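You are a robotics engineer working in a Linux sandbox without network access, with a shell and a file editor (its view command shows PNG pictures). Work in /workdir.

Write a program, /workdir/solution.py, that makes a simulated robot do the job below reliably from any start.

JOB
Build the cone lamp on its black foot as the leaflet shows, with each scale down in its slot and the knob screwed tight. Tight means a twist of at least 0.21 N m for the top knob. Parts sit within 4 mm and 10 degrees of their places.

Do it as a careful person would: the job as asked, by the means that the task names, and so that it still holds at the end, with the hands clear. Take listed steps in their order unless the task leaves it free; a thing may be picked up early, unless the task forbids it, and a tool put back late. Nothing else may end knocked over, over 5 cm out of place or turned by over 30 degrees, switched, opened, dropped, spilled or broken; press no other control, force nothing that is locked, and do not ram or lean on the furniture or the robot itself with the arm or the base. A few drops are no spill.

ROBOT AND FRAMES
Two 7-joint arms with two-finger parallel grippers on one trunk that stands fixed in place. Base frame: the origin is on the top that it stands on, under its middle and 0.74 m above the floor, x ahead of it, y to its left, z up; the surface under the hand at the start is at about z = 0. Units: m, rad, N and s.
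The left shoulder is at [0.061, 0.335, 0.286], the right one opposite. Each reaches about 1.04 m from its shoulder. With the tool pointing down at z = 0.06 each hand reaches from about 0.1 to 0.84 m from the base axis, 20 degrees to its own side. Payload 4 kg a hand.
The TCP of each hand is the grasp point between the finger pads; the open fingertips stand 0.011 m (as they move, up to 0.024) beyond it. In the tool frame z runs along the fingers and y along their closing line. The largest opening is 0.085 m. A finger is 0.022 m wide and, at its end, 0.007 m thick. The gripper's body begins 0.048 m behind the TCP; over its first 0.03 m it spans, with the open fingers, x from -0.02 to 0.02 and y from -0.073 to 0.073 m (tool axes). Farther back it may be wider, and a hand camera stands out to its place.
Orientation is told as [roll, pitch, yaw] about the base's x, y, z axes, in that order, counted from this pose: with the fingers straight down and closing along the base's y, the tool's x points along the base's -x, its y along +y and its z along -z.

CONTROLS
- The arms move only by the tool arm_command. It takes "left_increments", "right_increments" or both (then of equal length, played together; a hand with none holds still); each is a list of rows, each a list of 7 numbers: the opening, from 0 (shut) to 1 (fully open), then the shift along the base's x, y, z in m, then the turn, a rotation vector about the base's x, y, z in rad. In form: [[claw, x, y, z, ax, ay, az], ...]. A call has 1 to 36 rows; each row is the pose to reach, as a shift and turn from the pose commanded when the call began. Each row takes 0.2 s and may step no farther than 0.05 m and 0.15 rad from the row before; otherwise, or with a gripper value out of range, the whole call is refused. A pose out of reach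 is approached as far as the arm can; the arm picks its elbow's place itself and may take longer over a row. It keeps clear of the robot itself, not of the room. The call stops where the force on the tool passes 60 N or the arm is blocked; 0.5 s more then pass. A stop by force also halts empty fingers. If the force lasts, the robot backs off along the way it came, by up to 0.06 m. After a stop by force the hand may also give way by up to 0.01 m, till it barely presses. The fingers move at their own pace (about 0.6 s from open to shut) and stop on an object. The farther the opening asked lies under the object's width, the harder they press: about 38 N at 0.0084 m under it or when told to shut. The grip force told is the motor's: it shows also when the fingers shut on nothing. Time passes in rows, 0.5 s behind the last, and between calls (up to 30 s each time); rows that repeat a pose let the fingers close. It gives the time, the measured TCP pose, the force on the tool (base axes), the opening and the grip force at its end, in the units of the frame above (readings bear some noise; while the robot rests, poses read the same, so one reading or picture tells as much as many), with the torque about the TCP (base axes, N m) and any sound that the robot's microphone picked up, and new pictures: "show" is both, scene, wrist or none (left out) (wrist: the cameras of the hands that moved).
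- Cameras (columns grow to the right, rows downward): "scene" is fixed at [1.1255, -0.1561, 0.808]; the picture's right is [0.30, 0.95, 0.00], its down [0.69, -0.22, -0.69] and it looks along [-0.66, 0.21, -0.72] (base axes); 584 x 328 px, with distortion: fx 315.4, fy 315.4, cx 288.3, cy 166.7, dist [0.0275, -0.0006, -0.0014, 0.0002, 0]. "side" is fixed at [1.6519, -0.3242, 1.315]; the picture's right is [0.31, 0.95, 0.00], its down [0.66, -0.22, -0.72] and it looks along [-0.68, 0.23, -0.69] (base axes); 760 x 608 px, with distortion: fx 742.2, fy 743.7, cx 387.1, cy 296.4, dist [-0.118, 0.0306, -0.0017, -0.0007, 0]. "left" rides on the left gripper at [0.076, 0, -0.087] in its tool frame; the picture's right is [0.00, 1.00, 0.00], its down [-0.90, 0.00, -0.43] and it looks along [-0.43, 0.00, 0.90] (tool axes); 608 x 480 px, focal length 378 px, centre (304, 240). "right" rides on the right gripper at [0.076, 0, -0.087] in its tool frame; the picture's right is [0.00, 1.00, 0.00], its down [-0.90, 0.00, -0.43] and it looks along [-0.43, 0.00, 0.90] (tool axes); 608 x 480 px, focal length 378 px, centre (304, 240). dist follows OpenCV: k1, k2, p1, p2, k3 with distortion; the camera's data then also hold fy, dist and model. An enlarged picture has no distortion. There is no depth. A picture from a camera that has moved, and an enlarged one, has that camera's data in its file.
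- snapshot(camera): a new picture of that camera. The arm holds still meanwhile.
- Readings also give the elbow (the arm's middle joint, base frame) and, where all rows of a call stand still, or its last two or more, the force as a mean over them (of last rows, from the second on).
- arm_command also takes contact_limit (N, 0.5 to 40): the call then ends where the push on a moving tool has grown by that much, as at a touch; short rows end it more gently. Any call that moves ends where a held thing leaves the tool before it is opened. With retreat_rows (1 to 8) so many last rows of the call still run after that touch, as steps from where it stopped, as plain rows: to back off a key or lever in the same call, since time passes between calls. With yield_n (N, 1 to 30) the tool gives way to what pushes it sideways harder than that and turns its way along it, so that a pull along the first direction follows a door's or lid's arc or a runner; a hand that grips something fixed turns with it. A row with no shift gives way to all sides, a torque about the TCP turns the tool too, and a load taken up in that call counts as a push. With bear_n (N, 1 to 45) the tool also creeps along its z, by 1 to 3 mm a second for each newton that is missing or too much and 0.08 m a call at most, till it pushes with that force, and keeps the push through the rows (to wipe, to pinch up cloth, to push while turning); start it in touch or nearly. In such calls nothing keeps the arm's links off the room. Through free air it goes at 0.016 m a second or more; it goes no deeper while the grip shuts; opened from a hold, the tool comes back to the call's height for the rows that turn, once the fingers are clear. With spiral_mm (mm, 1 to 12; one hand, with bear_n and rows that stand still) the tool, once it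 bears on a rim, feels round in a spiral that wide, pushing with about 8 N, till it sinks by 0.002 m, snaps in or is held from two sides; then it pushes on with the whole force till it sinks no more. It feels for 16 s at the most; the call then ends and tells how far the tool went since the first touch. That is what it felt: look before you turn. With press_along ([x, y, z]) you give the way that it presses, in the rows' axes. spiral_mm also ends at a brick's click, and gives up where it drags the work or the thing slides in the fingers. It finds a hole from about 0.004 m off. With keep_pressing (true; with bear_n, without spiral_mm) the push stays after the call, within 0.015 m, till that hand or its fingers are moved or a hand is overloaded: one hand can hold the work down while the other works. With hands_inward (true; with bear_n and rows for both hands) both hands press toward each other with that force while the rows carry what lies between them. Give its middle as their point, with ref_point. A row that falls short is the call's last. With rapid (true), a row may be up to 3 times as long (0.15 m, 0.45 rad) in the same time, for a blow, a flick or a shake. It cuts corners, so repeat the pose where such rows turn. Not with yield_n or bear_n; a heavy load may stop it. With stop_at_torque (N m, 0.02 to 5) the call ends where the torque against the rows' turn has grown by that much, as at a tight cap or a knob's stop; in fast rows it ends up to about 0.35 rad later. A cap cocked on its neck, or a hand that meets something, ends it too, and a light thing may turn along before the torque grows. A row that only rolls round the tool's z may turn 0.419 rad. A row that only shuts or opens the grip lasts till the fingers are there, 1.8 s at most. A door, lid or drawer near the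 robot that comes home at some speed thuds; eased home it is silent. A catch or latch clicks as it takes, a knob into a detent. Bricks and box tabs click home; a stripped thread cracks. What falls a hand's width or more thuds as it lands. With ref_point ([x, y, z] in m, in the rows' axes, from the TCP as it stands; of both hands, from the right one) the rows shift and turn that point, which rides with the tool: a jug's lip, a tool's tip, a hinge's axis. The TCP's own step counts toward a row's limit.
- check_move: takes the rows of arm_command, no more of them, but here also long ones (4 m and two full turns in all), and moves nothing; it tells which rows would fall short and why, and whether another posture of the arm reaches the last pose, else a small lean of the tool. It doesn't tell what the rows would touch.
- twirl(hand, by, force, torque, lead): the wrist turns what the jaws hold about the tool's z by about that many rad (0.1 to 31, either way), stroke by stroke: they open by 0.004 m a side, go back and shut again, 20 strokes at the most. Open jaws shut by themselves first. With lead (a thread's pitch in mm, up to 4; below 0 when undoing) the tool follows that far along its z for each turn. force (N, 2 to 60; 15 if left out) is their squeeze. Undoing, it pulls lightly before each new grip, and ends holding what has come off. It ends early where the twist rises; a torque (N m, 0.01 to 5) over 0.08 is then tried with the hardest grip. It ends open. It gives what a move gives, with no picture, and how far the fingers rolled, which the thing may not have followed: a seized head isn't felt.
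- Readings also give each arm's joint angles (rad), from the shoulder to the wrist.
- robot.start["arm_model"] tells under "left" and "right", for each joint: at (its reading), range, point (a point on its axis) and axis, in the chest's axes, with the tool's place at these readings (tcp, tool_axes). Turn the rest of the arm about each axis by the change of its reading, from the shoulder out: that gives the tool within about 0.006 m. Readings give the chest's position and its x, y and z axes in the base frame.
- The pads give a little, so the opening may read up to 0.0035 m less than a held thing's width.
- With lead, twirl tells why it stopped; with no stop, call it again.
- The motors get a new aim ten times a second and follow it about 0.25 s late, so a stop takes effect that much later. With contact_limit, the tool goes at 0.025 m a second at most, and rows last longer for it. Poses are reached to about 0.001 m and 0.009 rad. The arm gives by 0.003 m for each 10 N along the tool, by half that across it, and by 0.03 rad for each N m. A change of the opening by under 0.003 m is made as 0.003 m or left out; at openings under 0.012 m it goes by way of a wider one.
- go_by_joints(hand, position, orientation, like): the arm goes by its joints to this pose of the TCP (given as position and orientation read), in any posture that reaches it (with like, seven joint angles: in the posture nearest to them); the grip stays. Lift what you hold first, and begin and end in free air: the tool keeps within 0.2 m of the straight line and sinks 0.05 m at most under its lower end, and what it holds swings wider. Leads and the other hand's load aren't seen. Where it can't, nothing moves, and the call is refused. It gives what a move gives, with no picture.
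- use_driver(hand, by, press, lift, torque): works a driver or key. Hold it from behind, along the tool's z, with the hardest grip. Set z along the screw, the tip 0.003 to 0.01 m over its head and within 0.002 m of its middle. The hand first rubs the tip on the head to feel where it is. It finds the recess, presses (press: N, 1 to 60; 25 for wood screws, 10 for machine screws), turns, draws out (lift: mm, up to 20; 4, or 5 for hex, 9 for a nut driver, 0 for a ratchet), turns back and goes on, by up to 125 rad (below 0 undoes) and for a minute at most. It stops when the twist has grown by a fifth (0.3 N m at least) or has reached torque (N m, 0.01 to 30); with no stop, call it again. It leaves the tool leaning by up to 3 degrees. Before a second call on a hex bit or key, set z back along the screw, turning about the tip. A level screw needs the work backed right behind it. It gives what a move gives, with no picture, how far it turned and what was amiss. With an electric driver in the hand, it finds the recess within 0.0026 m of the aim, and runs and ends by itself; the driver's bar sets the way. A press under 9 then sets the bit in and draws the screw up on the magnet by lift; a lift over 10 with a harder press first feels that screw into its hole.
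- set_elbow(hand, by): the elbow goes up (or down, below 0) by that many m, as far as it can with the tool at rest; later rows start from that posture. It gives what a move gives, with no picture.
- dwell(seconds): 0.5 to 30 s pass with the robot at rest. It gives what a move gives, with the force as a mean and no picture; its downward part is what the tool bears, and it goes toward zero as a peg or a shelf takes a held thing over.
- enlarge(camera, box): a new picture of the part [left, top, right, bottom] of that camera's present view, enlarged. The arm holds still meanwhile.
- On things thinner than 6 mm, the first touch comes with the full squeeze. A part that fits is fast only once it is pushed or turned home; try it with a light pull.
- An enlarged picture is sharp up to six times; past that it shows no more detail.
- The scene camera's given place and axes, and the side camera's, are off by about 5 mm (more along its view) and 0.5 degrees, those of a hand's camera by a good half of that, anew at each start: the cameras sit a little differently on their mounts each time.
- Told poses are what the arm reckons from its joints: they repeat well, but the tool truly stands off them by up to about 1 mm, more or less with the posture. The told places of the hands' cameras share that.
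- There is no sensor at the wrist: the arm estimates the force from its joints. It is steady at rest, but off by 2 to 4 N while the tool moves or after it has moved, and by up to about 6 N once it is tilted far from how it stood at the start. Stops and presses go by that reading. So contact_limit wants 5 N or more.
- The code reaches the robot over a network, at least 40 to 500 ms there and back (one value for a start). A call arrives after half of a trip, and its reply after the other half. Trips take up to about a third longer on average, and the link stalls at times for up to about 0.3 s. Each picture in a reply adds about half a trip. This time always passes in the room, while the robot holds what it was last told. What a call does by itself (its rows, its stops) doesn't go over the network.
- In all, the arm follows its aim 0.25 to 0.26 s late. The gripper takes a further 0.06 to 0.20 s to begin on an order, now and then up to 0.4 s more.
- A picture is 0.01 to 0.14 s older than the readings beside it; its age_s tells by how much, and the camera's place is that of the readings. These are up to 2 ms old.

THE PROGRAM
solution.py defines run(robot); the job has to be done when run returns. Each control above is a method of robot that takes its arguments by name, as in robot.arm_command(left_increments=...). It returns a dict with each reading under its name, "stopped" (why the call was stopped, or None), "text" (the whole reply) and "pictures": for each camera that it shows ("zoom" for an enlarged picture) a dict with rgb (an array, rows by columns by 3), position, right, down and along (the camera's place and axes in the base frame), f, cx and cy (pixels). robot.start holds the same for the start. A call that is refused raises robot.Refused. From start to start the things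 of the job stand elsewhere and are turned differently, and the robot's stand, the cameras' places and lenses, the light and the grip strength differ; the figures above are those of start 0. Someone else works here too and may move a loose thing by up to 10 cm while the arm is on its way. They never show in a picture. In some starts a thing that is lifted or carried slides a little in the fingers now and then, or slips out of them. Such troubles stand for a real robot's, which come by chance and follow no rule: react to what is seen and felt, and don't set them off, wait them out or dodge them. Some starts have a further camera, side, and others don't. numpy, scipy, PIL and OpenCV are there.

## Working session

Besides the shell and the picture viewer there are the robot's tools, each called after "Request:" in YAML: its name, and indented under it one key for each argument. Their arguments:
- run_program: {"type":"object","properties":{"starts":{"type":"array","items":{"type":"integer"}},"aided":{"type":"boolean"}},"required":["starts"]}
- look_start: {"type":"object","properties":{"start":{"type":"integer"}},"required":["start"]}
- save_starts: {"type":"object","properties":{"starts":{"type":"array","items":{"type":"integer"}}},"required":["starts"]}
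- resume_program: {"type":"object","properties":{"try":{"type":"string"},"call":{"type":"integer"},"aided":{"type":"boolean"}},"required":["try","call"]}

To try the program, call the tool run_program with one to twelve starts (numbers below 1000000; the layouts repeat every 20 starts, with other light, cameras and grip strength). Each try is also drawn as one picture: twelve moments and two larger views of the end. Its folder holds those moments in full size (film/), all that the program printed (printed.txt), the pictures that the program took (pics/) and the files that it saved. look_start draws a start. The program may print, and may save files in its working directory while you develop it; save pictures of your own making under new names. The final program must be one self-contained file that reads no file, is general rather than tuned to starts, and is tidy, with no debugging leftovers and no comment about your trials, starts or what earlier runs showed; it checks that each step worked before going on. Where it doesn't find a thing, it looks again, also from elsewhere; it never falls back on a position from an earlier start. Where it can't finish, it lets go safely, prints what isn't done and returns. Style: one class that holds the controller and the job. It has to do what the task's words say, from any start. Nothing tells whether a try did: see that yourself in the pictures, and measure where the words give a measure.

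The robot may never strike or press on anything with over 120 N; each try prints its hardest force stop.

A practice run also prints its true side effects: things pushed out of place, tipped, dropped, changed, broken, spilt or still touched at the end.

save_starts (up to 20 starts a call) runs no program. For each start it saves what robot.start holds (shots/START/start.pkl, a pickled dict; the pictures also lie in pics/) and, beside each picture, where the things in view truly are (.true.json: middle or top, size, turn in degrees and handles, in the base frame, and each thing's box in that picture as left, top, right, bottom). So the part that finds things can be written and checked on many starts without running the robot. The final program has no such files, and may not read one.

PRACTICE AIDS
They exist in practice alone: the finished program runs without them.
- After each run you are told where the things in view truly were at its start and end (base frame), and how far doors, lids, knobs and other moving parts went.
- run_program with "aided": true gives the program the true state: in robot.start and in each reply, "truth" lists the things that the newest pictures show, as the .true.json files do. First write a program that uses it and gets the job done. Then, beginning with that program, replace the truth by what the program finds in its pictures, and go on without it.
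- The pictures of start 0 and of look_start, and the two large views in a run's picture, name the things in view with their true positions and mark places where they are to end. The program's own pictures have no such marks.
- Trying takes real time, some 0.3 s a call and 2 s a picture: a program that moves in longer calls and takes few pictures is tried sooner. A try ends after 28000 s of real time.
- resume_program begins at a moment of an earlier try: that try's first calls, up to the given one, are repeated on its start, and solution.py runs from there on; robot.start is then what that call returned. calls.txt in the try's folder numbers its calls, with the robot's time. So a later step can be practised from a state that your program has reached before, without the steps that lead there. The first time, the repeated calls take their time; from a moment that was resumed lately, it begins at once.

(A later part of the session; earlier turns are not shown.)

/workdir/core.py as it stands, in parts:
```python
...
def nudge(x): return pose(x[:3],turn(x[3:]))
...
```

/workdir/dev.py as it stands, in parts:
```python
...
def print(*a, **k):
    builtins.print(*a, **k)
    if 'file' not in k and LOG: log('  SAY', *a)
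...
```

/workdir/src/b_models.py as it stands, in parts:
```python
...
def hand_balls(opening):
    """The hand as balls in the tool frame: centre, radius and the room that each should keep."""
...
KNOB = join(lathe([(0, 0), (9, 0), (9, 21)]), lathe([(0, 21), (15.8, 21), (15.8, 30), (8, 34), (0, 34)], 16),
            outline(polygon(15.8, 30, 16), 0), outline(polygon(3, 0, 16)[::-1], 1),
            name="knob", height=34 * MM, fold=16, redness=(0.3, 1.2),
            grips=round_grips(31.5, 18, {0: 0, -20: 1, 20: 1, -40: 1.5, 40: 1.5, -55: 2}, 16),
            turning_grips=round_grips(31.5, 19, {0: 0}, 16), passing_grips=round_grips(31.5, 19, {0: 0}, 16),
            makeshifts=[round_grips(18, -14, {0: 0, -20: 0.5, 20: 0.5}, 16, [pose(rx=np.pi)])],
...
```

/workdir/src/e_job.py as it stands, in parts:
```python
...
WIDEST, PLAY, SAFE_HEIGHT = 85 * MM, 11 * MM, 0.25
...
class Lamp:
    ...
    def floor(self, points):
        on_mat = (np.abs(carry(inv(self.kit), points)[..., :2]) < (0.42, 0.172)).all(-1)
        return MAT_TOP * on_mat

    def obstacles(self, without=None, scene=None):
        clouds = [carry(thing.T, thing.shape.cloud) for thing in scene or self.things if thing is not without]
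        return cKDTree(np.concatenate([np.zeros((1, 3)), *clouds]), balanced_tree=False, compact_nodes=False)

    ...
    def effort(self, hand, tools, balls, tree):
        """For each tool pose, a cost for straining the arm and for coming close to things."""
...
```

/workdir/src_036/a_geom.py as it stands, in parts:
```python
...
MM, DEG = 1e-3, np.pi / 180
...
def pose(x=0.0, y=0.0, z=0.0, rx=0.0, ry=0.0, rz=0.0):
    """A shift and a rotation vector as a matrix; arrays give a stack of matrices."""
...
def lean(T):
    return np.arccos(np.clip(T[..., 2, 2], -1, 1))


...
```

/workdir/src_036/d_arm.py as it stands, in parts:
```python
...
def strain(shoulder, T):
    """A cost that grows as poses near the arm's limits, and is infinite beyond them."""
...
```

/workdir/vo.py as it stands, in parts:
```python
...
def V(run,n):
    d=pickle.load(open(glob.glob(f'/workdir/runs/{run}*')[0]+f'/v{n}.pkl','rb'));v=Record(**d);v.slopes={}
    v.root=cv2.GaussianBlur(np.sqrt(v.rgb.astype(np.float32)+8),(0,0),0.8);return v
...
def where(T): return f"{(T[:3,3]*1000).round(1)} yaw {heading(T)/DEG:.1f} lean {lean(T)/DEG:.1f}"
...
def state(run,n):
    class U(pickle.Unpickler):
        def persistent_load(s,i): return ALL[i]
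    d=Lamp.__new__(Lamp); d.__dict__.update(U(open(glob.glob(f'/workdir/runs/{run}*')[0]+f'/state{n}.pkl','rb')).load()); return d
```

```bash
cd /workdir && sed -n '/^ROUND 2/,$p' runs/037_start69/log.txt | cut -c1-170 | grep -v '^    feel' | head -32; cat vo.py; cat lastv.py; cat build.sh
```

```text
ROUND 2
set_knob  #288 t=518 cpu=68
   plan knob at [ 552.2 -169.6   10.2] yaw -45.3 lean 0.2: right cost 0.1 tool lean 0 lift [ 0.  0. 45.] posture [0.  0.8 0.7]
   plan knob at [ 552.2 -169.6   10.2] yaw -45.3 lean 0.2: right cost 0.1 tool lean 0 lift [ 0.  0. 45.] posture [0.  0.8 0.7]
    locate knob v50 [ 0.4  0.1 -0.   0.1  0.1  0.1] share 0.73 n 123
    grip True w 31.2 f 35.2 F [ 0.  -0.4  2.3]
DROP knob 157 [ 552.5 -169.3  167. ] yaw -45.3 lean 0.3
  SAY Trying again: the knob slipped out of the fingers.
set_knob  #297 t=530 cpu=68
   plan knob at [ 552.5 -169.8   10.1] yaw -45.2 lean 0.3: right cost 0.1 tool lean 0 lift [ 0.  0. 45.] posture [0.  0.8 0.7]
   plan knob at [ 552.5 -169.8   10.1] yaw -45.2 lean 0.3: right cost 0.1 tool lean 0 lift [ 0.  0. 45.] posture [0.  0.8 0.7]
      #299 arm_command  ['heard: thud']
    locate knob v51 [-0.7 -0.9  0.1  0.  -0.   0.1] share 0.78 n 125
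    grip True w 31.2 f 35.5 F [-0.5  0.3  0.3]
      #306 arm_command stopped in row 4 (right hand): the held thing left the tool; the commanded pose is now the measured one ['heard: thud']
  SAY Trying again: the knob slipped out of the fingers.
set_knob  #306 t=543 cpu=69
   plan knob at [ 551.4 -170.    10.2] yaw -45.0 lean 0.3: right cost 0.1 tool lean 0 lift [ 0.  0. 45.] posture [0.  0.8 0.7]
   plan knob at [ 551.4 -170.    10.2] yaw -45.0 lean 0.3: right cost 0.1 tool lean 0 lift [ 0.  0. 45.] posture [0.  0.8 0.7]
    locate knob v52 [ 2.4 -6.1 -6.6 -0.2 -0.8 -6. ] share 0.06 n 123
search knob #308 t=546 cpu=69
    detect knob v53 [ 552.6 -181.3    9.8] yaw -113.5 lean 65.7 share 0.44 n 124
hunt knob #311 t=550 cpu=70
    tumbled knob v57 [ 553. -181.   16.] [ 45. -70.  13.] weight 0.41 share 0.52 n 558
    detect knob v57 [ 553.5 -180.6   15.6] yaw -121.9 lean 71.3 share 0.52 n 558
    tumbled knob v57 [ 553. -181.   16.] [-129.   71.   -8.] weight 0.41 share 0.52 n 570
    detect knob v57 [ 553.5 -180.6   15.6] yaw -121.9 lean 71.3 share 0.52 n 558
    tumbled knob v60 [ 554. -181.   16.] [-157.   68.  -34.] weight 0.42 share 0.48 n 977
    detect knob v60 [ 553.6 -180.9   16.2] yaw -101.5 lean 71.9 share 0.48 n 969
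    tumbled knob v64 [ 554. -181.   16.] [-76.  65.  42.] weight 0.43 share 0.48 n 1436
    detect knob v64 [ 553.6 -180.7   16.4] yaw -88.6 lean 72.5 share 0.48 n 1440
   plan knob at [ 553.6 -180.7   16.4] yaw -88.6 lean 72.5: right cost 74.6 tool lean 20 lift [ 0.  0. 45.] posture [0.6 0.7 1.8]
"""offline access to the views that dev.py saved"""
import os
os.environ["OPENBLAS_NUM_THREADS"]="1"
import pickle,glob,sys
from PIL import Image
exec(compile(''.join(open(f).read() for f in sorted(glob.glob('/workdir/src/[a-e]_*.py'))),'src','exec'))
np.set_printoptions(precision=2,suppress=True,linewidth=200);cv2.setNumThreads(1)
SHAPES={s.name:s for s in(FOOT,SLEEVE,KNOB,*RINGS,*SCALES,LEAFLET,PEG,RACKS[0].board)}
def V(run,n):
    d=pickle.load(open(glob.glob(f'/workdir/runs/{run}*')[0]+f'/v{n}.pkl','rb'));v=Record(**d);v.slopes={}
    v.root=cv2.GaussianBlur(np.sqrt(v.rgb.astype(np.float32)+8),(0,0),0.8);return v
def six(T): return np.r_[twist(T)[:3]*1000,twist(T)[3:]/DEG]
def where(T): return f"{(T[:3,3]*1000).round(1)} yaw {heading(T)/DEG:.1f} lean {lean(T)/DEG:.1f}"
def draw(v,shape,T,im=None,gain=1.4,others=(),r=14):
    if im is None: im=(255*(v.rgb/255.)**(1/gain)).astype(np.uint8)
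    E=visible(v,shape,T,others)
    if len(E)<1: return im
    f=probe(v,E,T,2);e=misfit(v,E,T,f);ok=(np.abs(e)<1.2)&(f[2]>.3)
    for u,o in zip(project(v,carry(T,E[:,:3])),ok): cv2.circle(im,(int(u[0]*16),int(u[1]*16)),r,(0,255,0) if o else (255,0,255),-1,cv2.LINE_AA,4)
    return im
def sheet(ims,cols=3,w=608,h=480,names=None):
    out=np.zeros((h*((len(ims)+cols-1)//cols),w*cols,3),np.uint8)
    for i,im in enumerate(ims):
        k=min(w/im.shape[1],h/im.shape[0]);im=cv2.resize(im,None,fx=k,fy=k,interpolation=cv2.INTER_AREA)[:h,:w].copy()
        if names: cv2.putText(im,str(names[i]),(3,14),0,.45,(0,255,255),1,cv2.LINE_AA)
        out[h*(i//cols):h*(i//cols)+im.shape[0],w*(i%cols):w*(i%cols)+im.shape[1]]=im
    Image.fromarray(out).save('/workdir/v/a.png')
def fitparams(make,p0,views,Ts,free,reach=(2,1,.6,.4),others=()):
    """make(p)->shape with the same number of edges; Ts one per view or a single one; free: indices of pose coords"""
    p=np.array(p0,float);n=len(p);one=not isinstance(Ts,list);Ts=[Ts] if one else Ts
    for r in reach:
        S=make(p);dE=[]
        for i in range(n):
            q=p.copy();q[i]+=1e-4;dE.append((make(q).edges-S.edges)/1e-4)
        dE=np.array(dE);obs=[]
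        S.edges=np.c_[S.edges,np.arange(len(S.edges))]
        for k,v in enumerate(views):
            T=Ts[0 if one else k];E=visible(v,S,T,others)
            if len(E)<8: continue
            idx=E[:,13].astype(int);E=E[:,:13];f=probe(v,E,T,max(2,r*MM*resolution(v,T)));obs.append((v,0 if one else k,idx,f))
        def P(x,k):
            s=np.zeros(6);s[free]=x[n+k*len(free):n+(k+1)*len(free)]*1e-3;return Ts[k]@pose(*s)
        def res(x):
            E=S.edges[:,:13]+np.tensordot(x[:n],dE,1)
            return np.concatenate([misfit(v,E[idx],P(x,k),f)*f[2]/np.sqrt(f[2]**2+.5) for v,k,idx,f in obs]+[x[:n]*.05])
        x=least_squares(res,np.zeros(n+len(free)*len(Ts)),loss='cauchy',f_scale=.7).x;p+=x[:n];Ts=[P(x,k) for k in range(len(Ts))]
    return p,(Ts[0] if one else Ts)
ALL = [FOOT, SLEEVE, KNOB, LEAFLET, *RINGS, *SCALES, *(r.board for r in RACKS), PEG]
def state(run,n):
    class U(pickle.Unpickler):
        def persistent_load(s,i): return ALL[i]
    d=Lamp.__new__(Lamp); d.__dict__.update(U(open(glob.glob(f'/workdir/runs/{run}*')[0]+f'/state{n}.pkl','rb')).load()); return d
import sys,glob,pickle,numpy as np
from PIL import Image
d=glob.glob(f'/workdir/runs/{sys.argv[1]}*')[0]
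ns=[int(a) for a in sys.argv[2:]]
if len(ns)==1 and ns[0]<0: ns=sorted(int(f.split('/v')[-1][:-4]) for f in glob.glob(d+'/v*.pkl'))[ns[0]:]
import os
c=min(3,len(ns)); W=Image.new('RGB',(500*c,400*((len(ns)+2)//3)))
for i,n in enumerate(ns):
    if os.path.exists(f'{d}/v{n}.jpg'): im=Image.open(f'{d}/v{n}.jpg')
    else: im=Image.fromarray((255*(pickle.load(open(f'{d}/v{n}.pkl','rb'))['rgb']/255.)**0.6).astype(np.uint8))
    im.thumbnail((500,400)); W.paste(im,(i%3*500,i//3*400))
W.save('/workdir/v/a.png')
#!/bin/bash
# build.sh [final | MAINFILE]
cd /workdir
if [ "$1" = final ]; then cat src/[a-z]_*.py > solution.py; else
{ cat src/[a-y]_*.py; echo; echo "STEPS=[n for n in 'survey thread insert_scale move_up set_knob tighten_knob search follow clear_round_foot set_aside drag hand_over review hunt retrieve stow lay_down'.split() if hasattr(Lamp,n)]"; echo "def MAIN(d): d.build()"; cat dev.py; [ -n "$1" ] && cat $1; } > solution.py; fi
python -c "import solution"
```

```bash
cd /workdir && ls runs/037_start67/state* runs/037_start69/state* runs/037_start74/state*; cat > t25.py <<'EOF'
from vo import *
import glob
for run,n in (('037_start67',39),('037_start69',65),('037_start74',39)):
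    st=max(int(f.split('state')[-1][:-4]) for f in glob.glob(f'runs/{run}/state*.pkl'))
    d=state(run,st); v=V(run,n)
    T=dict(v.things)['knob']
    for t in d.things:
        if t.shape.name in('sleeve','large ring','medium ring','small ring'): t.T=dict(v.things)[t.shape.name]
    d.knob.T=T; print(run,where(T),'axis',T[:3,2], 'floor', d.floor(T[:3,3]))
    g=KNOB.grips; grasps=T@g.tools; balls=hand_balls(g.width+PLAY)
    for hand in d.hands:
        e_all=d.effort(hand,grasps,balls,d.obstacles()); e_oth=d.effort(hand,grasps,balls,d.obstacles(d.knob)); s=strain(hand.shoulder,grasps)
        up=np.array([d.effort(hand,pose(z=z)@grasps,balls,d.obstacles()) for z in (0.015,0.03,0.045)])
        for i in np.argsort(e_oth)[:5]:
            print(' ',hand.name,i//16,'lean',round(180-lean(grasps[i])/DEG),'y z',grasps[i][2,1].round(2),'all',e_all[i].round(1),'others',e_oth[i].round(1),'strain',s[i].round(1),up[:,i])
EOF
python t25.py
```

```text
runs/037_start67/state111.pkl
runs/037_start67/state134.pkl
runs/037_start67/state59.pkl
runs/037_start67/state84.pkl
runs/037_start69/state108.pkl
runs/037_start69/state131.pkl
runs/037_start69/state158.pkl
runs/037_start69/state288.pkl
runs/037_start69/state297.pkl
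runs/037_start69/state306.pkl
runs/037_start69/state359.pkl
runs/037_start69/state407.pkl
runs/037_start69/state456.pkl
runs/037_start69/state504.pkl
runs/037_start69/state553.pkl
runs/037_start69/state61.pkl
runs/037_start69/state81.pkl
runs/037_start74/state116.pkl
runs/037_start74/state139.pkl
runs/037_start74/state64.pkl
runs/037_start74/state89.pkl
037_start67 [620.6 116.2   7.8] yaw 43.2 lean 72.1 axis [ 0.63 -0.71  0.31] floor [0.]
  left 5 lean 18 y z -0.07 all 118.5 others 118.5 strain 0.3 [0.36 0.41 0.49]
  left 5 lean 29 y z -0.43 all 464.3 others 464.3 strain 0.0 [0. 0. 0.]
  left 5 lean 47 y z -0.72 all 741.7 others 741.7 strain 0.0 [75.48  0.28  0.  ]
  left 0 lean 72 y z 0.95 all inf others inf strain inf [inf inf inf]
  left 0 lean 72 y z -0.07 all inf others inf strain inf [inf inf inf]
  right 5 lean 18 y z -0.07 all 118.9 others 118.9 strain 0.8 [56.44 56.02   inf]
  right 3 lean 92 y z -0.85 all 384.1 others 384.1 strain 0.4 [232.03 125.84 115.66]
  right 4 lean 92 y z 0.85 all 388.9 others 388.9 strain 0.4 [276.73 187.06 119.9 ]
  right 5 lean 65 y z -0.9 all 398.3 others 398.3 strain 0.9 [87.95 80.07  0.83]
  right 4 lean 65 y z 0.9 all 410.4 others 410.4 strain 0.2 [86.11 82.93  0.68]
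037_start69 [ 553.6 -180.7   16.4] yaw -88.6 lean 72.5 axis [-0.5  -0.81  0.3 ] floor [0.01]
  left 5 lean 20 y z -0.18 all 73.6 others 73.6 strain 0.6 [73.36 67.14 67.28]
  left 5 lean 35 y z -0.53 all 169.8 others 169.8 strain 0.3 [85.48 74.36 71.59]
  left 3 lean 42 y z -0.53 all 268.8 others 268.8 strain 0.6 [111.94 124.77 110.78]
  left 4 lean 42 y z 0.53 all 269.0 others 269.0 strain 0.9 [112.17 124.98 110.97]
  left 5 lean 52 y z -0.79 all 366.8 others 366.8 strain 0.8 [117.46 117.75 120.06]
  right 5 lean 20 y z 0.19 all 72.2 others 72.2 strain 0.0 [68.14 66.8  61.48]
  right 0 lean 73 y z 0.18 all 83.2 others 83.2 strain 0.9 [ 88.78  96.97 102.89]
  right 0 lean 73 y z -0.19 all 83.9 others 83.9 strain 1.5 [ 89.38  97.47 103.28]
  right 1 lean 53 y z 0.19 all 107.7 others 107.7 strain 0.5 [101.3  108.55 110.15]
  right 2 lean 53 y z -0.19 all 108.0 others 108.0 strain 0.7 [101.48 108.68 110.24]
037_start74 [846.6 -60.7   7.5] yaw -157.3 lean 69.2 axis [-0.92 -0.18  0.35] floor [0.]
  left 5 lean 27 y z -0.42 all 59.8 others 59.8 strain 0.6 [0.59 0.64 0.7 ]
  left 2 lean 49 y z 0.07 all 71.8 others 71.8 strain 0.0 [70.49 73.14 69.13]
  left 1 lean 49 y z -0.07 all 75.7 others 75.7 strain 0.0 [70.49 73.14 69.13]
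  left 0 lean 69 y z 0.07 all 79.0 others 79.0 strain 0.5 [77.42 78.27 80.13]
  left 0 lean 69 y z -0.29 all 81.6 others 81.6 strain 0.5 [77.58 76.31 69.52]
  right 5 lean 22 y z 0.29 all 66.4 others 66.4 strain 1.3 [79.65 67.45  3.14]
  right 4 lean 29 y z 0.07 all 74.4 others 74.4 strain 0.0 [66.26 55.96  0.01]
  right 3 lean 29 y z -0.07 all 74.6 others 74.6 strain 0.2 [66.53 56.25  0.31]
  right 4 lean 33 y z -0.29 all 84.4 others 84.4 strain 0.0 [77.31 81.41 70.61]
  right 3 lean 33 y z 0.29 all 85.3 others 85.3 strain 1.0 [78.3    inf 71.58]
```

```bash
cd /workdir
./build.sh final && wc solution.py && head -30 solution.py && tail -8 solution.py && cp solution.py final_038.py
```

```text
 1614 10716 87807 solution.py
"""Builds the cone lamp: sleeve, three rings with their scales, and the knob.

Poses are 4 x 4 matrices in the base frame. Things are found by fitting the edges of their
models to the hand cameras' pictures, on the table as well as in the fingers.
"""
import contextlib
import itertools
from functools import partial
from types import SimpleNamespace as Record

import cv2
import numpy as np
from numpy.linalg import inv, norm
from scipy.optimize import least_squares, linear_sum_assignment
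from scipy.spatial import cKDTree
from scipy.spatial.transform import Rotation

MM, DEG = 1e-3, np.pi / 180
HANDS = ("left", "right")
NO_FACES = np.zeros((0, 3, 3))


# ---------------------------------------------------------------- poses

def length(v):
    return np.sqrt(np.einsum("...i,...i", v, v))


def unit(v):
    return v / np.maximum(length(v), 1e-12)[..., None]
        for step in (self.recover, *(partial(self.park, hand) for hand in self.hands)):
            with contextlib.suppress(RuntimeError, self.robot.Refused):
                step()


def run(robot):
    cv2.setNumThreads(1)
    Lamp(robot).build()
```

Request:
run_program:
  starts: [100,101,103,106,107,110,112,113,114,116,117,119]

```text
start 100: the program ran to its end; ended at 1190 s after 617 calls; force stops 0; side effects: none; picture: runs/038_start100/film.png
truly, at the start (base frame, m): light sleeve middle [0.453, 0.088, 0.052], turned -139.0 degrees; large lamp ring middle [0.622, -0.077, 0.029], turned 141.0 degrees; large veneer scale middle [0.743, -0.135, 0.069], turned 135.0 degrees; large veneer scale middle [0.673, -0.206, 0.069], turned 135.0 degrees; large veneer scale middle [0.602, -0.277, 0.069], turned 135.0 degrees; large veneer scale middle [0.791, -0.183, 0.069], turned -45.0 degrees; large veneer scale middle [0.72, -0.253, 0.069], turned -45.0 degrees; large veneer scale middle [0.65, -0.324, 0.069], turned -45.0 degrees; medium lamp ring middle [0.482, -0.194, 0.027], turned -125.0 degrees; medium veneer scale middle [0.28, 0.328, 0.078], turned 135.0 degrees; medium veneer scale middle [0.209, 0.258, 0.078], turned 135.0 degrees; medium veneer scale middle [0.138, 0.187, 0.078], turned 135.0 degrees; medium veneer scale middle [0.335, 0.273, 0.078],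 turned -45.0 degrees; medium veneer scale middle [0.265, 0.202, 0.078], turned -45.0 degrees; medium veneer scale middle [0.194, 0.131, 0.078], turned -45.0 degrees; small lamp ring middle [0.545, 0.146, 0.014], turned -18.0 degrees
truly, at the end (base frame, m): light sleeve middle [0.439, -0.029, 0.071], turned -134.0 degrees; large lamp ring middle [0.439, -0.028, 0.134], turned 134.0 degrees; large veneer scale middle [0.377, -0.043, 0.092], turned -168.0 degrees; large veneer scale middle [0.5, -0.012, 0.092], turned 15.0 degrees; large veneer scale middle [0.483, -0.074, 0.092], turned -46.0 degrees; large veneer scale middle [0.394, 0.018, 0.092], turned 134.0 degrees; large veneer scale middle [0.421, -0.089, 0.092], turned -107.0 degrees; large veneer scale middle [0.456, 0.034, 0.092], turned 75.0 degrees; medium lamp ring middle [0.439, -0.028, 0.171], turned -44.0 degrees; medium veneer scale middle [0.422, 0.028, 0.141], turned 106.0 degrees; medium veneer scale middle [0.398, -0.071, 0.141], turned -133.0 degrees; medium veneer scale middle [0.382, -0.015, 0.141], turned 166.0 degrees; medium veneer scale middle [0.456, -0.085, 0.141], turned -73.0 degrees; medium veneer scale middle [0.48, 0.014, 0.141], turned 46.0 degrees; medium veneer scale middle [0.496, -0.043, 0.141], turned -15.0 degrees; small lamp ring middle [0.439, -0.028, 0.194], turned 16.0 degrees
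The lamp is built and the knob is tight.

start 101: the program ran to its end; ended at 1161 s after 595 calls; force stops 0; side effects: none; picture: runs/038_start101/film.png
truly, at the start (base frame, m): light sleeve middle [0.688, 0.098, 0.016], turned -45.0 degrees; large lamp ring middle [0.651, -0.064, 0.029], turned 135.0 degrees; large veneer scale middle [0.743, -0.135, 0.069], turned 135.0 degrees; large veneer scale middle [0.673, -0.206, 0.069], turned 135.0 degrees; large veneer scale middle [0.602, -0.277, 0.069], turned 135.0 degrees; large veneer scale middle [0.791, -0.183, 0.069], turned -45.0 degrees; large veneer scale middle [0.72, -0.253, 0.069], turned -45.0 degrees; large veneer scale middle [0.65, -0.324, 0.069], turned -45.0 degrees; medium lamp ring middle [0.53, -0.202, 0.027], turned -100.0 degrees; medium veneer scale middle [0.28, 0.328, 0.078], turned 135.0 degrees; medium veneer scale middle [0.209, 0.258, 0.078], turned 135.0 degrees; medium veneer scale middle [0.138, 0.187, 0.078], turned 135.0 degrees; medium veneer scale middle [0.335, 0.273, 0.078], turned -45.0 degrees; medium veneer scale middle [0.265, 0.202, 0.078], turned -45.0 degrees; medium veneer scale middle [0.194, 0.131, 0.078], turned -45.0 degrees; small lamp ring middle [0.588, 0.096, 0.014], turned 151.0 degrees
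truly, at the end (base frame, m): light sleeve middle [0.439, -0.028, 0.071], turned -50.0 degrees; large lamp ring middle [0.439, -0.028, 0.134], turned -164.0 degrees; large veneer scale middle [0.378, -0.046, 0.092], turned -164.0 degrees; large veneer scale middle [0.5, -0.011, 0.092], turned 16.0 degrees; large veneer scale middle [0.485, -0.072, 0.092], turned -45.0 degrees; large veneer scale middle [0.393, 0.016, 0.092], turned 136.0 degrees; large veneer scale middle [0.424, -0.09, 0.092], turned -104.0 degrees; large veneer scale middle [0.454, 0.034, 0.092], turned 77.0 degrees; medium lamp ring middle [0.439, -0.028, 0.171], turned -165.0 degrees; medium veneer scale middle [0.454, -0.085, 0.141], turned -75.0 degrees; medium veneer scale middle [0.397, -0.07, 0.141], turned -135.0 degrees; medium veneer scale middle [0.423, 0.029, 0.141], turned 105.0 degrees; medium veneer scale middle [0.382, -0.013, 0.141], turned 165.0 degrees; medium veneer scale middle [0.48, 0.014, 0.141], turned 45.0 degrees; medium veneer scale middle [0.496, -0.043, 0.141], turned -14.0 degrees; small lamp ring middle [0.439, -0.028, 0.194], turned 134.0 degrees
The lamp is built and the knob is tight.

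start 103: the program ran to its end; ended at 1250 s after 631 calls; force stops 0; side effects: none; picture: runs/038_start103/film.png
truly, at the start (base frame, m): light sleeve middle [0.536, 0.074, 0.052], turned -169.0 degrees; large lamp ring middle [0.651, -0.064, 0.029], turned 135.0 degrees; large veneer scale middle [0.743, -0.135, 0.069], turned 135.0 degrees; large veneer scale middle [0.673, -0.206, 0.069], turned 135.0 degrees; large veneer scale middle [0.602, -0.277, 0.069], turned 135.0 degrees; large veneer scale middle [0.791, -0.183, 0.069], turned -45.0 degrees; large veneer scale middle [0.72, -0.253, 0.069], turned -45.0 degrees; large veneer scale middle [0.65, -0.324, 0.069], turned -45.0 degrees; medium lamp ring middle [0.509, -0.182, 0.027], turned 145.0 degrees; medium veneer scale middle [0.28, 0.328, 0.078], turned 135.0 degrees; medium veneer scale middle [0.209, 0.258, 0.078], turned 135.0 degrees; medium veneer scale middle [0.138, 0.187, 0.078], turned 135.0 degrees; medium veneer scale middle [0.335, 0.273, 0.078], turned -45.0 degrees; medium veneer scale middle [0.265, 0.202, 0.078], turned -45.0 degrees; medium veneer scale middle [0.194, 0.131, 0.078], turned -45.0 degrees; small lamp ring middle [0.621, 0.106, 0.011], turned -155.0 degrees
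truly, at the end (base frame, m): light sleeve middle [0.438, -0.028, 0.071], turned -176.0 degrees; large lamp ring middle [0.438, -0.028, 0.134], turned -165.0 degrees; large veneer scale middle [0.377, -0.044, 0.092], turned -166.0 degrees; large veneer scale middle [0.5, -0.012, 0.092], turned 14.0 degrees; large veneer scale middle [0.422, -0.09, 0.092], turned -105.0 degrees; large veneer scale middle [0.394, 0.017, 0.092], turned 135.0 degrees; large veneer scale middle [0.455, 0.033, 0.092], turned 75.0 degrees; large veneer scale middle [0.483, -0.073, 0.092], turned -46.0 degrees; medium lamp ring middle [0.438, -0.028, 0.171], turned 134.0 degrees; medium veneer scale middle [0.453, -0.085, 0.141], turned -77.0 degrees; medium veneer scale middle [0.481, 0.013, 0.141], turned 44.0 degrees; medium veneer scale middle [0.396, -0.069, 0.141], turned -136.0 degrees; medium veneer scale middle [0.382, -0.011, 0.141], turned 163.0 degrees; medium veneer scale middle [0.495, -0.044, 0.141], turned -16.0 degrees; medium veneer scale middle [0.424, 0.029, 0.141], turned 105.0 degrees; small lamp ring middle [0.439, -0.028, 0.194], turned -105.0 degrees
The lamp is built and the knob is tight.

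start 106: the program ran to its end; ended at 1184 s after 609 calls; force stops 0; side effects: none; picture: runs/038_start106/film.png
truly, at the start (base frame, m): light sleeve middle [0.725, 0.06, 0.016], turned 138.0 degrees; large lamp ring middle [0.651, -0.064, 0.029], turned 135.0 degrees; large veneer scale middle [0.743, -0.135, 0.069], turned 135.0 degrees; large veneer scale middle [0.673, -0.206, 0.069], turned 135.0 degrees; large veneer scale middle [0.602, -0.277, 0.069], turned 135.0 degrees; large veneer scale middle [0.791, -0.183, 0.069], turned -45.0 degrees; large veneer scale middle [0.72, -0.253, 0.069], turned -45.0 degrees; large veneer scale middle [0.65, -0.324, 0.069], turned -45.0 degrees; medium lamp ring middle [0.493, -0.172, 0.027], turned 93.0 degrees; medium veneer scale middle [0.28, 0.328, 0.078], turned 135.0 degrees; medium veneer scale middle [0.209, 0.258, 0.078], turned 135.0 degrees; medium veneer scale middle [0.138, 0.187, 0.078], turned 135.0 degrees; medium veneer scale middle [0.335, 0.273, 0.078], turned -45.0 degrees; medium veneer scale middle [0.265, 0.202, 0.078], turned -45.0 degrees; medium veneer scale middle [0.194, 0.131, 0.078], turned -45.0 degrees; small lamp ring middle [0.561, 0.024, 0.014], turned 68.0 degrees
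truly, at the end (base frame, m): light sleeve middle [0.439, -0.028, 0.071], turned 58.0 degrees; large lamp ring middle [0.439, -0.028, 0.134], turned 134.0 degrees; large veneer scale middle [0.377, -0.044, 0.092], turned -165.0 degrees; large veneer scale middle [0.483, -0.073, 0.092], turned -45.0 degrees; large veneer scale middle [0.5, -0.011, 0.092], turned 16.0 degrees; large veneer scale middle [0.394, 0.018, 0.092], turned 134.0 degrees; large veneer scale middle [0.421, -0.089, 0.092], turned -106.0 degrees; large veneer scale middle [0.455, 0.034, 0.092], turned 76.0 degrees; medium lamp ring middle [0.439, -0.028, 0.171], turned 14.0 degrees; medium veneer scale middle [0.495, -0.045, 0.141], turned -17.0 degrees; medium veneer scale middle [0.453, -0.086, 0.141], turned -76.0 degrees; medium veneer scale middle [0.396, -0.069, 0.141], turned -135.0 degrees; medium veneer scale middle [0.382, -0.011, 0.141], turned 164.0 degrees; medium veneer scale middle [0.425, 0.03, 0.141], turned 104.0 degrees; medium veneer scale middle [0.482, 0.012, 0.141], turned 42.0 degrees; small lamp ring middle [0.439, -0.028, 0.194], turned 15.0 degrees
The lamp is built and the knob is tight.

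start 107: the program ran to its end; ended at 1130 s after 603 calls; force stops 0; side effects: none; picture: runs/038_start107/film.png
truly, at the start (base frame, m): light sleeve middle [0.479, 0.223, 0.052], turned -56.0 degrees; large lamp ring middle [0.625, -0.112, 0.029], turned -37.0 degrees; large veneer scale middle [0.743, -0.135, 0.069], turned 135.0 degrees; large veneer scale middle [0.673, -0.206, 0.069], turned 135.0 degrees; large veneer scale middle [0.602, -0.277, 0.069], turned 135.0 degrees; large veneer scale middle [0.791, -0.183, 0.069], turned -45.0 degrees; large veneer scale middle [0.72, -0.253, 0.069], turned -45.0 degrees; large veneer scale middle [0.65, -0.324, 0.069], turned -45.0 degrees; medium lamp ring middle [0.504, -0.189, 0.027], turned 150.0 degrees; medium veneer scale middle [0.28, 0.328, 0.078], turned 135.0 degrees; medium veneer scale middle [0.209, 0.258, 0.078], turned 135.0 degrees; medium veneer scale middle [0.138, 0.187, 0.078], turned 135.0 degrees; medium veneer scale middle [0.335, 0.273, 0.078], turned -45.0 degrees; medium veneer scale middle [0.265, 0.202, 0.078], turned -45.0 degrees; medium veneer scale middle [0.194, 0.131, 0.078], turned -45.0 degrees; small lamp ring middle [0.556, 0.055, 0.014], turned -167.0 degrees
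truly, at the end (base frame, m): light sleeve middle [0.439, -0.028, 0.071], turned -62.0 degrees; large lamp ring middle [0.439, -0.028, 0.134], turned 19.0 degrees; large veneer scale middle [0.379, -0.05, 0.092], turned -158.0 degrees; large veneer scale middle [0.488, -0.069, 0.092], turned -38.0 degrees; large veneer scale middle [0.428, -0.091, 0.092], turned -98.0 degrees; large veneer scale middle [0.391, 0.013, 0.092], turned 139.0 degrees; large veneer scale middle [0.499, -0.007, 0.092], turned 20.0 degrees; large veneer scale middle [0.451, 0.034, 0.092], turned 80.0 degrees; medium lamp ring middle [0.439, -0.028, 0.171], turned 72.0 degrees; medium veneer scale middle [0.451, -0.087, 0.141], turned -78.0 degrees; medium veneer scale middle [0.495, -0.047, 0.141], turned -19.0 degrees; medium veneer scale middle [0.483, 0.01, 0.141], turned 42.0 degrees; medium veneer scale middle [0.383, -0.009, 0.141], turned 160.0 degrees; medium veneer scale middle [0.395, -0.068, 0.141], turned -139.0 degrees; medium veneer scale middle [0.428, 0.03, 0.141], turned 100.0 degrees; small lamp ring middle [0.439, -0.029, 0.194], turned 135.0 degrees
The lamp is built and the knob is tight.

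start 110: the program ran to its end; ended at 1380 s after 682 calls; force stops 0; side effects: none; picture: runs/038_start110/film.png
truly, at the start (base frame, m): light sleeve middle [0.543, 0.033, 0.052], turned 27.0 degrees; large lamp ring middle [0.651, -0.064, 0.029], turned 135.0 degrees; large veneer scale middle [0.743, -0.135, 0.069], turned 135.0 degrees; large veneer scale middle [0.673, -0.206, 0.069], turned 135.0 degrees; large veneer scale middle [0.602, -0.277, 0.069], turned 135.0 degrees; large veneer scale middle [0.791, -0.183, 0.069], turned -45.0 degrees; large veneer scale middle [0.72, -0.253, 0.069], turned -45.0 degrees; large veneer scale middle [0.65, -0.324, 0.069], turned -45.0 degrees; medium lamp ring middle [0.511, -0.172, 0.027], turned 36.0 degrees; medium veneer scale middle [0.28, 0.328, 0.078], turned 135.0 degrees; medium veneer scale middle [0.209, 0.258, 0.078], turned 135.0 degrees; medium veneer scale middle [0.138, 0.187, 0.078], turned 135.0 degrees; medium veneer scale middle [0.335, 0.273, 0.078], turned -45.0 degrees; medium veneer scale middle [0.265, 0.202, 0.078], turned -45.0 degrees; medium veneer scale middle [0.194, 0.131, 0.078], turned -45.0 degrees; small lamp ring middle [0.602, 0.124, 0.011], turned 139.0 degrees
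truly, at the end (base frame, m): light sleeve middle [0.439, -0.028, 0.071], turned 31.0 degrees; large lamp ring middle [0.439, -0.028, 0.134], turned -167.0 degrees; large veneer scale middle [0.377, -0.042, 0.092], turned -167.0 degrees; large veneer scale middle [0.457, 0.032, 0.092], turned 74.0 degrees; large veneer scale middle [0.482, -0.075, 0.092], turned -47.0 degrees; large veneer scale middle [0.395, 0.018, 0.092], turned 135.0 degrees; large veneer scale middle [0.42, -0.089, 0.092], turned -105.0 degrees; large veneer scale middle [0.501, -0.014, 0.092], turned 13.0 degrees; medium lamp ring middle [0.439, -0.028, 0.171], turned -47.0 degrees; medium veneer scale middle [0.495, -0.045, 0.141], turned -17.0 degrees; medium veneer scale middle [0.452, -0.086, 0.141], turned -77.0 degrees; medium veneer scale middle [0.396, -0.069, 0.141], turned -136.0 degrees; medium veneer scale middle [0.382, -0.011, 0.141], turned 163.0 degrees; medium veneer scale middle [0.425, 0.029, 0.141], turned 103.0 degrees; medium veneer scale middle [0.482, 0.013, 0.141], turned 44.0 degrees; small lamp ring middle [0.439, -0.028, 0.194], turned 135.0 degrees
Trying again: the medium scale slipped out of the fingers.
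Trying again: the small ring slipped out of the fingers.
Trying again: the small ring slipped out of the fingers.
The lamp is built and the knob is tight.

start 112: the program ran to its end; ended at 1218 s after 597 calls; force stops 0; side effects: none; picture: runs/038_start112/film.png
truly, at the start (base frame, m): light sleeve middle [0.599, 0.026, 0.052], turned -148.0 degrees; large lamp ring middle [0.65, -0.081, 0.029], turned 117.0 degrees; large veneer scale middle [0.708, -0.17, 0.069], turned 135.0 degrees; large veneer scale middle [0.637, -0.241, 0.069], turned 135.0 degrees; large veneer scale middle [0.567, -0.312, 0.069], turned 135.0 degrees; large veneer scale middle [0.756, -0.218, 0.069], turned -45.0 degrees; large veneer scale middle [0.685, -0.289, 0.069], turned -45.0 degrees; large veneer scale middle [0.614, -0.36, 0.069], turned -45.0 degrees; medium lamp ring middle [0.547, -0.176, 0.027], turned -60.0 degrees; medium veneer scale middle [0.244, 0.293, 0.078], turned 135.0 degrees; medium veneer scale middle [0.174, 0.222, 0.078], turned 135.0 degrees; medium veneer scale middle [0.103, 0.151, 0.078], turned 135.0 degrees; medium veneer scale middle [0.3, 0.238, 0.078], turned -45.0 degrees; medium veneer scale middle [0.229, 0.167, 0.078], turned -45.0 degrees; medium veneer scale middle [0.158, 0.096, 0.078], turned -45.0 degrees; small lamp ring middle [0.513, 0.046, 0.014], turned 135.0 degrees
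truly, at the end (base frame, m): light sleeve middle [0.403, -0.064, 0.072], turned -180.0 degrees; large lamp ring middle [0.403, -0.064, 0.134], turned -167.0 degrees; large veneer scale middle [0.341, -0.078, 0.092], turned -167.0 degrees; large veneer scale middle [0.447, -0.11, 0.092], turned -47.0 degrees; large veneer scale middle [0.422, -0.002, 0.092], turned 74.0 degrees; large veneer scale middle [0.466, -0.049, 0.092], turned 13.0 degrees; large veneer scale middle [0.36, -0.017, 0.092], turned 133.0 degrees; large veneer scale middle [0.385, -0.125, 0.092], turned -106.0 degrees; medium lamp ring middle [0.403, -0.064, 0.172], turned -45.0 degrees; medium veneer scale middle [0.445, -0.022, 0.141], turned 45.0 degrees; medium veneer scale middle [0.346, -0.048, 0.141], turned 165.0 degrees; medium veneer scale middle [0.362, -0.106, 0.141], turned -135.0 degrees; medium veneer scale middle [0.419, -0.121, 0.141], turned -75.0 degrees; medium veneer scale middle [0.388, -0.007, 0.141], turned 105.0 degrees; medium veneer scale middle [0.461, -0.079, 0.141], turned -15.0 degrees; small lamp ring middle [0.403, -0.064, 0.194], turned 13.0 degrees
Trying again: the sleeve slipped out of the fingers.
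Trying again: the sleeve slipped out of the fingers.
Trying again: the right hand was stopped on its way.
Trying again: the right hand was stopped on its way.
Trying again: the right hand was stopped on its way.
Trying again: the right hand was stopped on its way.
Trying again: the right hand was stopped on its way.
Trying again: the right hand was stopped on its way.
Trying again: the right hand was stopped on its way.
Stopping: the right hand was stopped on its way. Not done: tightening the knob.

start 113: the program ran to its end; ended at 2378 s after 1021 calls; force stops 0; side effects: none; picture: runs/038_start113/film.png
truly, at the start (base frame, m): light sleeve middle [0.635, 0.069, 0.052], turned -137.0 degrees; large lamp ring middle [0.651, -0.064, 0.029], turned 135.0 degrees; large veneer scale middle [0.743, -0.135, 0.069], turned 135.0 degrees; large veneer scale middle [0.673, -0.206, 0.069], turned 135.0 degrees; large veneer scale middle [0.602, -0.277, 0.069], turned 135.0 degrees; large veneer scale middle [0.791, -0.183, 0.069], turned -45.0 degrees; large veneer scale middle [0.72, -0.253, 0.069], turned -45.0 degrees; large veneer scale middle [0.65, -0.324, 0.069], turned -45.0 degrees; medium lamp ring middle [0.541, -0.173, 0.027], turned 135.0 degrees; medium veneer scale middle [0.28, 0.328, 0.078], turned 135.0 degrees; medium veneer scale middle [0.209, 0.258, 0.078], turned 135.0 degrees; medium veneer scale middle [0.138, 0.187, 0.078], turned 135.0 degrees; medium veneer scale middle [0.335, 0.273, 0.078], turned -45.0 degrees; medium veneer scale middle [0.265, 0.202, 0.078], turned -45.0 degrees; medium veneer scale middle [0.194, 0.131, 0.078], turned -45.0 degrees; small lamp ring middle [0.409, 0.124, 0.014], turned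 113.0 degrees
truly, at the end (base frame, m): light sleeve middle [0.438, -0.028, 0.072], turned -149.0 degrees; large lamp ring middle [0.439, -0.028, 0.134], turned -164.0 degrees; large veneer scale middle [0.377, -0.045, 0.092], turned -164.0 degrees; large veneer scale middle [0.455, 0.034, 0.092], turned 77.0 degrees; large veneer scale middle [0.423, -0.089, 0.092], turned -105.0 degrees; large veneer scale middle [0.393, 0.016, 0.092], turned 135.0 degrees; large veneer scale middle [0.484, -0.073, 0.092], turned -46.0 degrees; large veneer scale middle [0.5, -0.011, 0.092], turned 16.0 degrees; medium lamp ring middle [0.439, -0.028, 0.172], turned 75.0 degrees; medium veneer scale middle [0.382, -0.013, 0.141], turned 165.0 degrees; medium veneer scale middle [0.454, -0.085, 0.141], turned -75.0 degrees; medium veneer scale middle [0.48, 0.014, 0.141], turned 45.0 degrees; medium veneer scale middle [0.496, -0.043, 0.141], turned -15.0 degrees; medium veneer scale middle [0.423, 0.029, 0.141], turned 105.0 degrees; medium veneer scale middle [0.397, -0.07, 0.141], turned -135.0 degrees; small lamp ring middle [0.439, -0.028, 0.194], turned 13.0 degrees
Trying again: the small ring slipped out of the fingers.
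Trying again: the knob slipped out of the fingers.
Trying again: there is no way to bring the knob to its place.
Trying again: there is no way to bring the knob to its place.
Trying again: there is no way to bring the knob to its place.
Trying again: there is no way to bring the knob to its place.
Trying again: there is no way to bring the knob to its place.
Trying again: there is no way to bring the knob to its place.
Stopping: there is no way to bring the knob to its place. Not done: the knob, tightening the knob.

start 114: the program ran to its end; ended at 1174 s after 598 calls; force stops 0; side effects: none; picture: runs/038_start114/film.png
truly, at the start (base frame, m): light sleeve middle [0.523, 0.031, 0.052], turned -94.0 degrees; large lamp ring middle [0.651, -0.064, 0.029], turned 135.0 degrees; large veneer scale middle [0.743, -0.135, 0.069], turned 135.0 degrees; large veneer scale middle [0.673, -0.206, 0.069], turned 135.0 degrees; large veneer scale middle [0.602, -0.277, 0.069], turned 135.0 degrees; large veneer scale middle [0.791, -0.183, 0.069], turned -45.0 degrees; large veneer scale middle [0.72, -0.253, 0.069], turned -45.0 degrees; large veneer scale middle [0.65, -0.324, 0.069], turned -45.0 degrees; medium lamp ring middle [0.53, -0.117, 0.027], turned -44.0 degrees; medium veneer scale middle [0.28, 0.328, 0.078], turned 135.0 degrees; medium veneer scale middle [0.209, 0.258, 0.078], turned 135.0 degrees; medium veneer scale middle [0.138, 0.187, 0.078], turned 135.0 degrees; medium veneer scale middle [0.335, 0.273, 0.078], turned -45.0 degrees; medium veneer scale middle [0.265, 0.202, 0.078], turned -45.0 degrees; medium veneer scale middle [0.194, 0.131, 0.078], turned -45.0 degrees; small lamp ring middle [0.614, 0.111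, 0.011], turned -55.0 degrees
truly, at the end (base frame, m): light sleeve middle [0.438, -0.029, 0.071], turned -91.0 degrees; large lamp ring middle [0.439, -0.029, 0.134], turned -167.0 degrees; large veneer scale middle [0.377, -0.043, 0.092], turned -166.0 degrees; large veneer scale middle [0.483, -0.074, 0.092], turned -46.0 degrees; large veneer scale middle [0.501, -0.014, 0.092], turned 13.0 degrees; large veneer scale middle [0.395, 0.018, 0.092], turned 134.0 degrees; large veneer scale middle [0.421, -0.089, 0.092], turned -107.0 degrees; large veneer scale middle [0.457, 0.032, 0.092], turned 74.0 degrees; medium lamp ring middle [0.439, -0.029, 0.171], turned -107.0 degrees; medium veneer scale middle [0.382, -0.012, 0.141], turned 163.0 degrees; medium veneer scale middle [0.482, 0.012, 0.141], turned 44.0 degrees; medium veneer scale middle [0.425, 0.029, 0.141], turned 103.0 degrees; medium veneer scale middle [0.495, -0.046, 0.141], turned -17.0 degrees; medium veneer scale middle [0.396, -0.069, 0.141], turned -137.0 degrees; medium veneer scale middle [0.452, -0.086, 0.141], turned -78.0 degrees; small lamp ring middle [0.439, -0.029, 0.194], turned 14.0 degrees
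The lamp is built and the knob is tight.

start 116: the program ran to its end; ended at 1141 s after 593 calls; force stops 0; side effects: none; picture: runs/038_start116/film.png
truly, at the start (base frame, m): light sleeve middle [0.559, -0.015, 0.052], turned 114.0 degrees; large lamp ring middle [0.716, 0.002, 0.028], turned -39.0 degrees; large veneer scale middle [0.743, -0.135, 0.069], turned 135.0 degrees; large veneer scale middle [0.673, -0.206, 0.069], turned 135.0 degrees; large veneer scale middle [0.602, -0.277, 0.069], turned 135.0 degrees; large veneer scale middle [0.791, -0.183, 0.069], turned -45.0 degrees; large veneer scale middle [0.72, -0.253, 0.069], turned -45.0 degrees; large veneer scale middle [0.65, -0.324, 0.069], turned -45.0 degrees; medium lamp ring middle [0.553, -0.187, 0.027], turned 170.0 degrees; medium veneer scale middle [0.28, 0.328, 0.078], turned 135.0 degrees; medium veneer scale middle [0.209, 0.258, 0.078], turned 135.0 degrees; medium veneer scale middle [0.138, 0.187, 0.078], turned 135.0 degrees; medium veneer scale middle [0.335, 0.273, 0.078], turned -45.0 degrees; medium veneer scale middle [0.265, 0.202, 0.078], turned -45.0 degrees; medium veneer scale middle [0.194, 0.131, 0.078], turned -45.0 degrees; small lamp ring middle [0.516, 0.177, 0.014], turned -68.0 degrees
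truly, at the end (base frame, m): light sleeve middle [0.439, -0.028, 0.071], turned 110.0 degrees; large lamp ring middle [0.439, -0.028, 0.134], turned -105.0 degrees; large veneer scale middle [0.377, -0.044, 0.092], turned -165.0 degrees; large veneer scale middle [0.501, -0.012, 0.092], turned 15.0 degrees; large veneer scale middle [0.422, -0.089, 0.092], turned -106.0 degrees; large veneer scale middle [0.394, 0.017, 0.092], turned 135.0 degrees; large veneer scale middle [0.484, -0.073, 0.092], turned -44.0 degrees; large veneer scale middle [0.455, 0.033, 0.092], turned 76.0 degrees; medium lamp ring middle [0.439, -0.028, 0.171], turned 135.0 degrees; medium veneer scale middle [0.382, -0.012, 0.141], turned 164.0 degrees; medium veneer scale middle [0.481, 0.013, 0.141], turned 45.0 degrees; medium veneer scale middle [0.453, -0.085, 0.141], turned -76.0 degrees; medium veneer scale middle [0.496, -0.044, 0.141], turned -15.0 degrees; medium veneer scale middle [0.424, 0.029, 0.141], turned 105.0 degrees; medium veneer scale middle [0.396, -0.069, 0.141], turned -136.0 degrees; small lamp ring middle [0.439, -0.028, 0.194], turned -103.0 degrees
The lamp is built and the knob is tight.

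start 117: the program ran to its end; ended at 1257 s after 649 calls; force stops 0; side effects: none; picture: runs/038_start117/film.png
truly, at the start (base frame, m): light sleeve middle [0.54, 0.013, 0.052], turned 175.0 degrees; large lamp ring middle [0.651, -0.064, 0.029], turned 135.0 degrees; large veneer scale middle [0.743, -0.135, 0.069], turned 135.0 degrees; large veneer scale middle [0.673, -0.206, 0.069], turned 135.0 degrees; large veneer scale middle [0.602, -0.277, 0.069], turned 135.0 degrees; large veneer scale middle [0.791, -0.183, 0.069], turned -45.0 degrees; large veneer scale middle [0.72, -0.253, 0.069], turned -45.0 degrees; large veneer scale middle [0.65, -0.324, 0.069], turned -45.0 degrees; medium lamp ring middle [0.572, -0.165, 0.027], turned -56.0 degrees; medium veneer scale middle [0.28, 0.328, 0.078], turned 135.0 degrees; medium veneer scale middle [0.209, 0.258, 0.078], turned 135.0 degrees; medium veneer scale middle [0.138, 0.187, 0.078], turned 135.0 degrees; medium veneer scale middle [0.335, 0.273, 0.078], turned -45.0 degrees; medium veneer scale middle [0.265, 0.202, 0.078], turned -45.0 degrees; medium veneer scale middle [0.194, 0.131, 0.078], turned -45.0 degrees; small lamp ring middle [0.329, 0.053, 0.014], turned 64.0 degrees
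truly, at the end (base frame, m): light sleeve middle [0.437, -0.03, 0.071], turned 172.0 degrees; large lamp ring middle [0.437, -0.03, 0.134], turned -165.0 degrees; large veneer scale middle [0.375, -0.046, 0.092], turned -165.0 degrees; large veneer scale middle [0.42, -0.091, 0.092], turned -107.0 degrees; large veneer scale middle [0.482, -0.075, 0.092], turned -44.0 degrees; large veneer scale middle [0.392, 0.016, 0.092], turned 133.0 degrees; large veneer scale middle [0.453, 0.031, 0.092], turned 75.0 degrees; large veneer scale middle [0.498, -0.014, 0.092], turned 15.0 degrees; medium lamp ring middle [0.437, -0.03, 0.171], turned -104.0 degrees; medium veneer scale middle [0.494, -0.045, 0.141], turned -15.0 degrees; medium veneer scale middle [0.478, 0.012, 0.141], turned 46.0 degrees; medium veneer scale middle [0.421, 0.027, 0.141], turned 106.0 degrees; medium veneer scale middle [0.38, -0.016, 0.141], turned 166.0 degrees; medium veneer scale middle [0.453, -0.087, 0.141], turned -73.0 degrees; medium veneer scale middle [0.396, -0.073, 0.141], turned -134.0 degrees; small lamp ring middle [0.437, -0.03, 0.194], turned -105.0 degrees
The lamp is built and the knob is tight.

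start 119: the program ran to its end; ended at 1950 s after 1002 calls; force stops 0; side effects: none; picture: runs/038_start119/film.png
truly, at the start (base frame, m): light sleeve middle [0.346, -0.073, 0.052], turned -142.0 degrees; large lamp ring middle [0.651, -0.064, 0.029], turned 135.0 degrees; large veneer scale middle [0.743, -0.135, 0.069], turned 135.0 degrees; large veneer scale middle [0.673, -0.206, 0.069], turned 135.0 degrees; large veneer scale middle [0.602, -0.277, 0.069], turned 135.0 degrees; large veneer scale middle [0.791, -0.183, 0.069], turned -45.0 degrees; large veneer scale middle [0.72, -0.253, 0.069], turned -45.0 degrees; large veneer scale middle [0.65, -0.324, 0.069], turned -45.0 degrees; medium lamp ring middle [0.487, -0.177, 0.027], turned 110.0 degrees; medium veneer scale middle [0.28, 0.328, 0.078], turned 135.0 degrees; medium veneer scale middle [0.209, 0.258, 0.078], turned 135.0 degrees; medium veneer scale middle [0.138, 0.187, 0.078], turned 135.0 degrees; medium veneer scale middle [0.335, 0.273, 0.078], turned -45.0 degrees; medium veneer scale middle [0.265, 0.202, 0.078], turned -45.0 degrees; medium veneer scale middle [0.194, 0.131, 0.078], turned -45.0 degrees; small lamp ring middle [0.553, 0.151, 0.014], turned -74.0 degrees
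truly, at the end (base frame, m): light sleeve middle [0.439, -0.028, 0.072], turned -170.0 degrees; large lamp ring middle [0.439, -0.028, 0.134], turned -165.0 degrees; large veneer scale middle [0.378, -0.045, 0.092], turned -164.0 degrees; large veneer scale middle [0.5, -0.012, 0.092], turned 15.0 degrees; large veneer scale middle [0.455, 0.033, 0.092], turned 75.0 degrees; large veneer scale middle [0.394, 0.016, 0.092], turned 136.0 degrees; large veneer scale middle [0.423, -0.09, 0.092], turned -105.0 degrees; large veneer scale middle [0.484, -0.073, 0.092], turned -46.0 degrees; medium lamp ring middle [0.438, -0.028, 0.172], turned 15.0 degrees; medium veneer scale middle [0.381, -0.012, 0.141], turned 164.0 degrees; medium veneer scale middle [0.396, -0.07, 0.141], turned -135.0 degrees; medium veneer scale middle [0.48, 0.014, 0.141], turned 45.0 degrees; medium veneer scale middle [0.454, -0.085, 0.141], turned -75.0 degrees; medium veneer scale middle [0.496, -0.044, 0.141], turned -16.0 degrees; medium veneer scale middle [0.423, 0.029, 0.141], turned 105.0 degrees; small lamp ring middle [0.589, -0.116, 0.02], turned 126.0 degrees
Trying again: the lamp doesn't show clearly.
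Trying again: the lamp doesn't show clearly.
Trying again: the lamp doesn't show clearly.
Trying again: the lamp doesn't show clearly.
Trying again: the lamp doesn't show clearly.
Trying again: the lamp doesn't show clearly.
Trying again: the lamp doesn't show clearly.
Stopping: the lamp doesn't show clearly. Not done: the small scales, the knob, tightening the knob.
```

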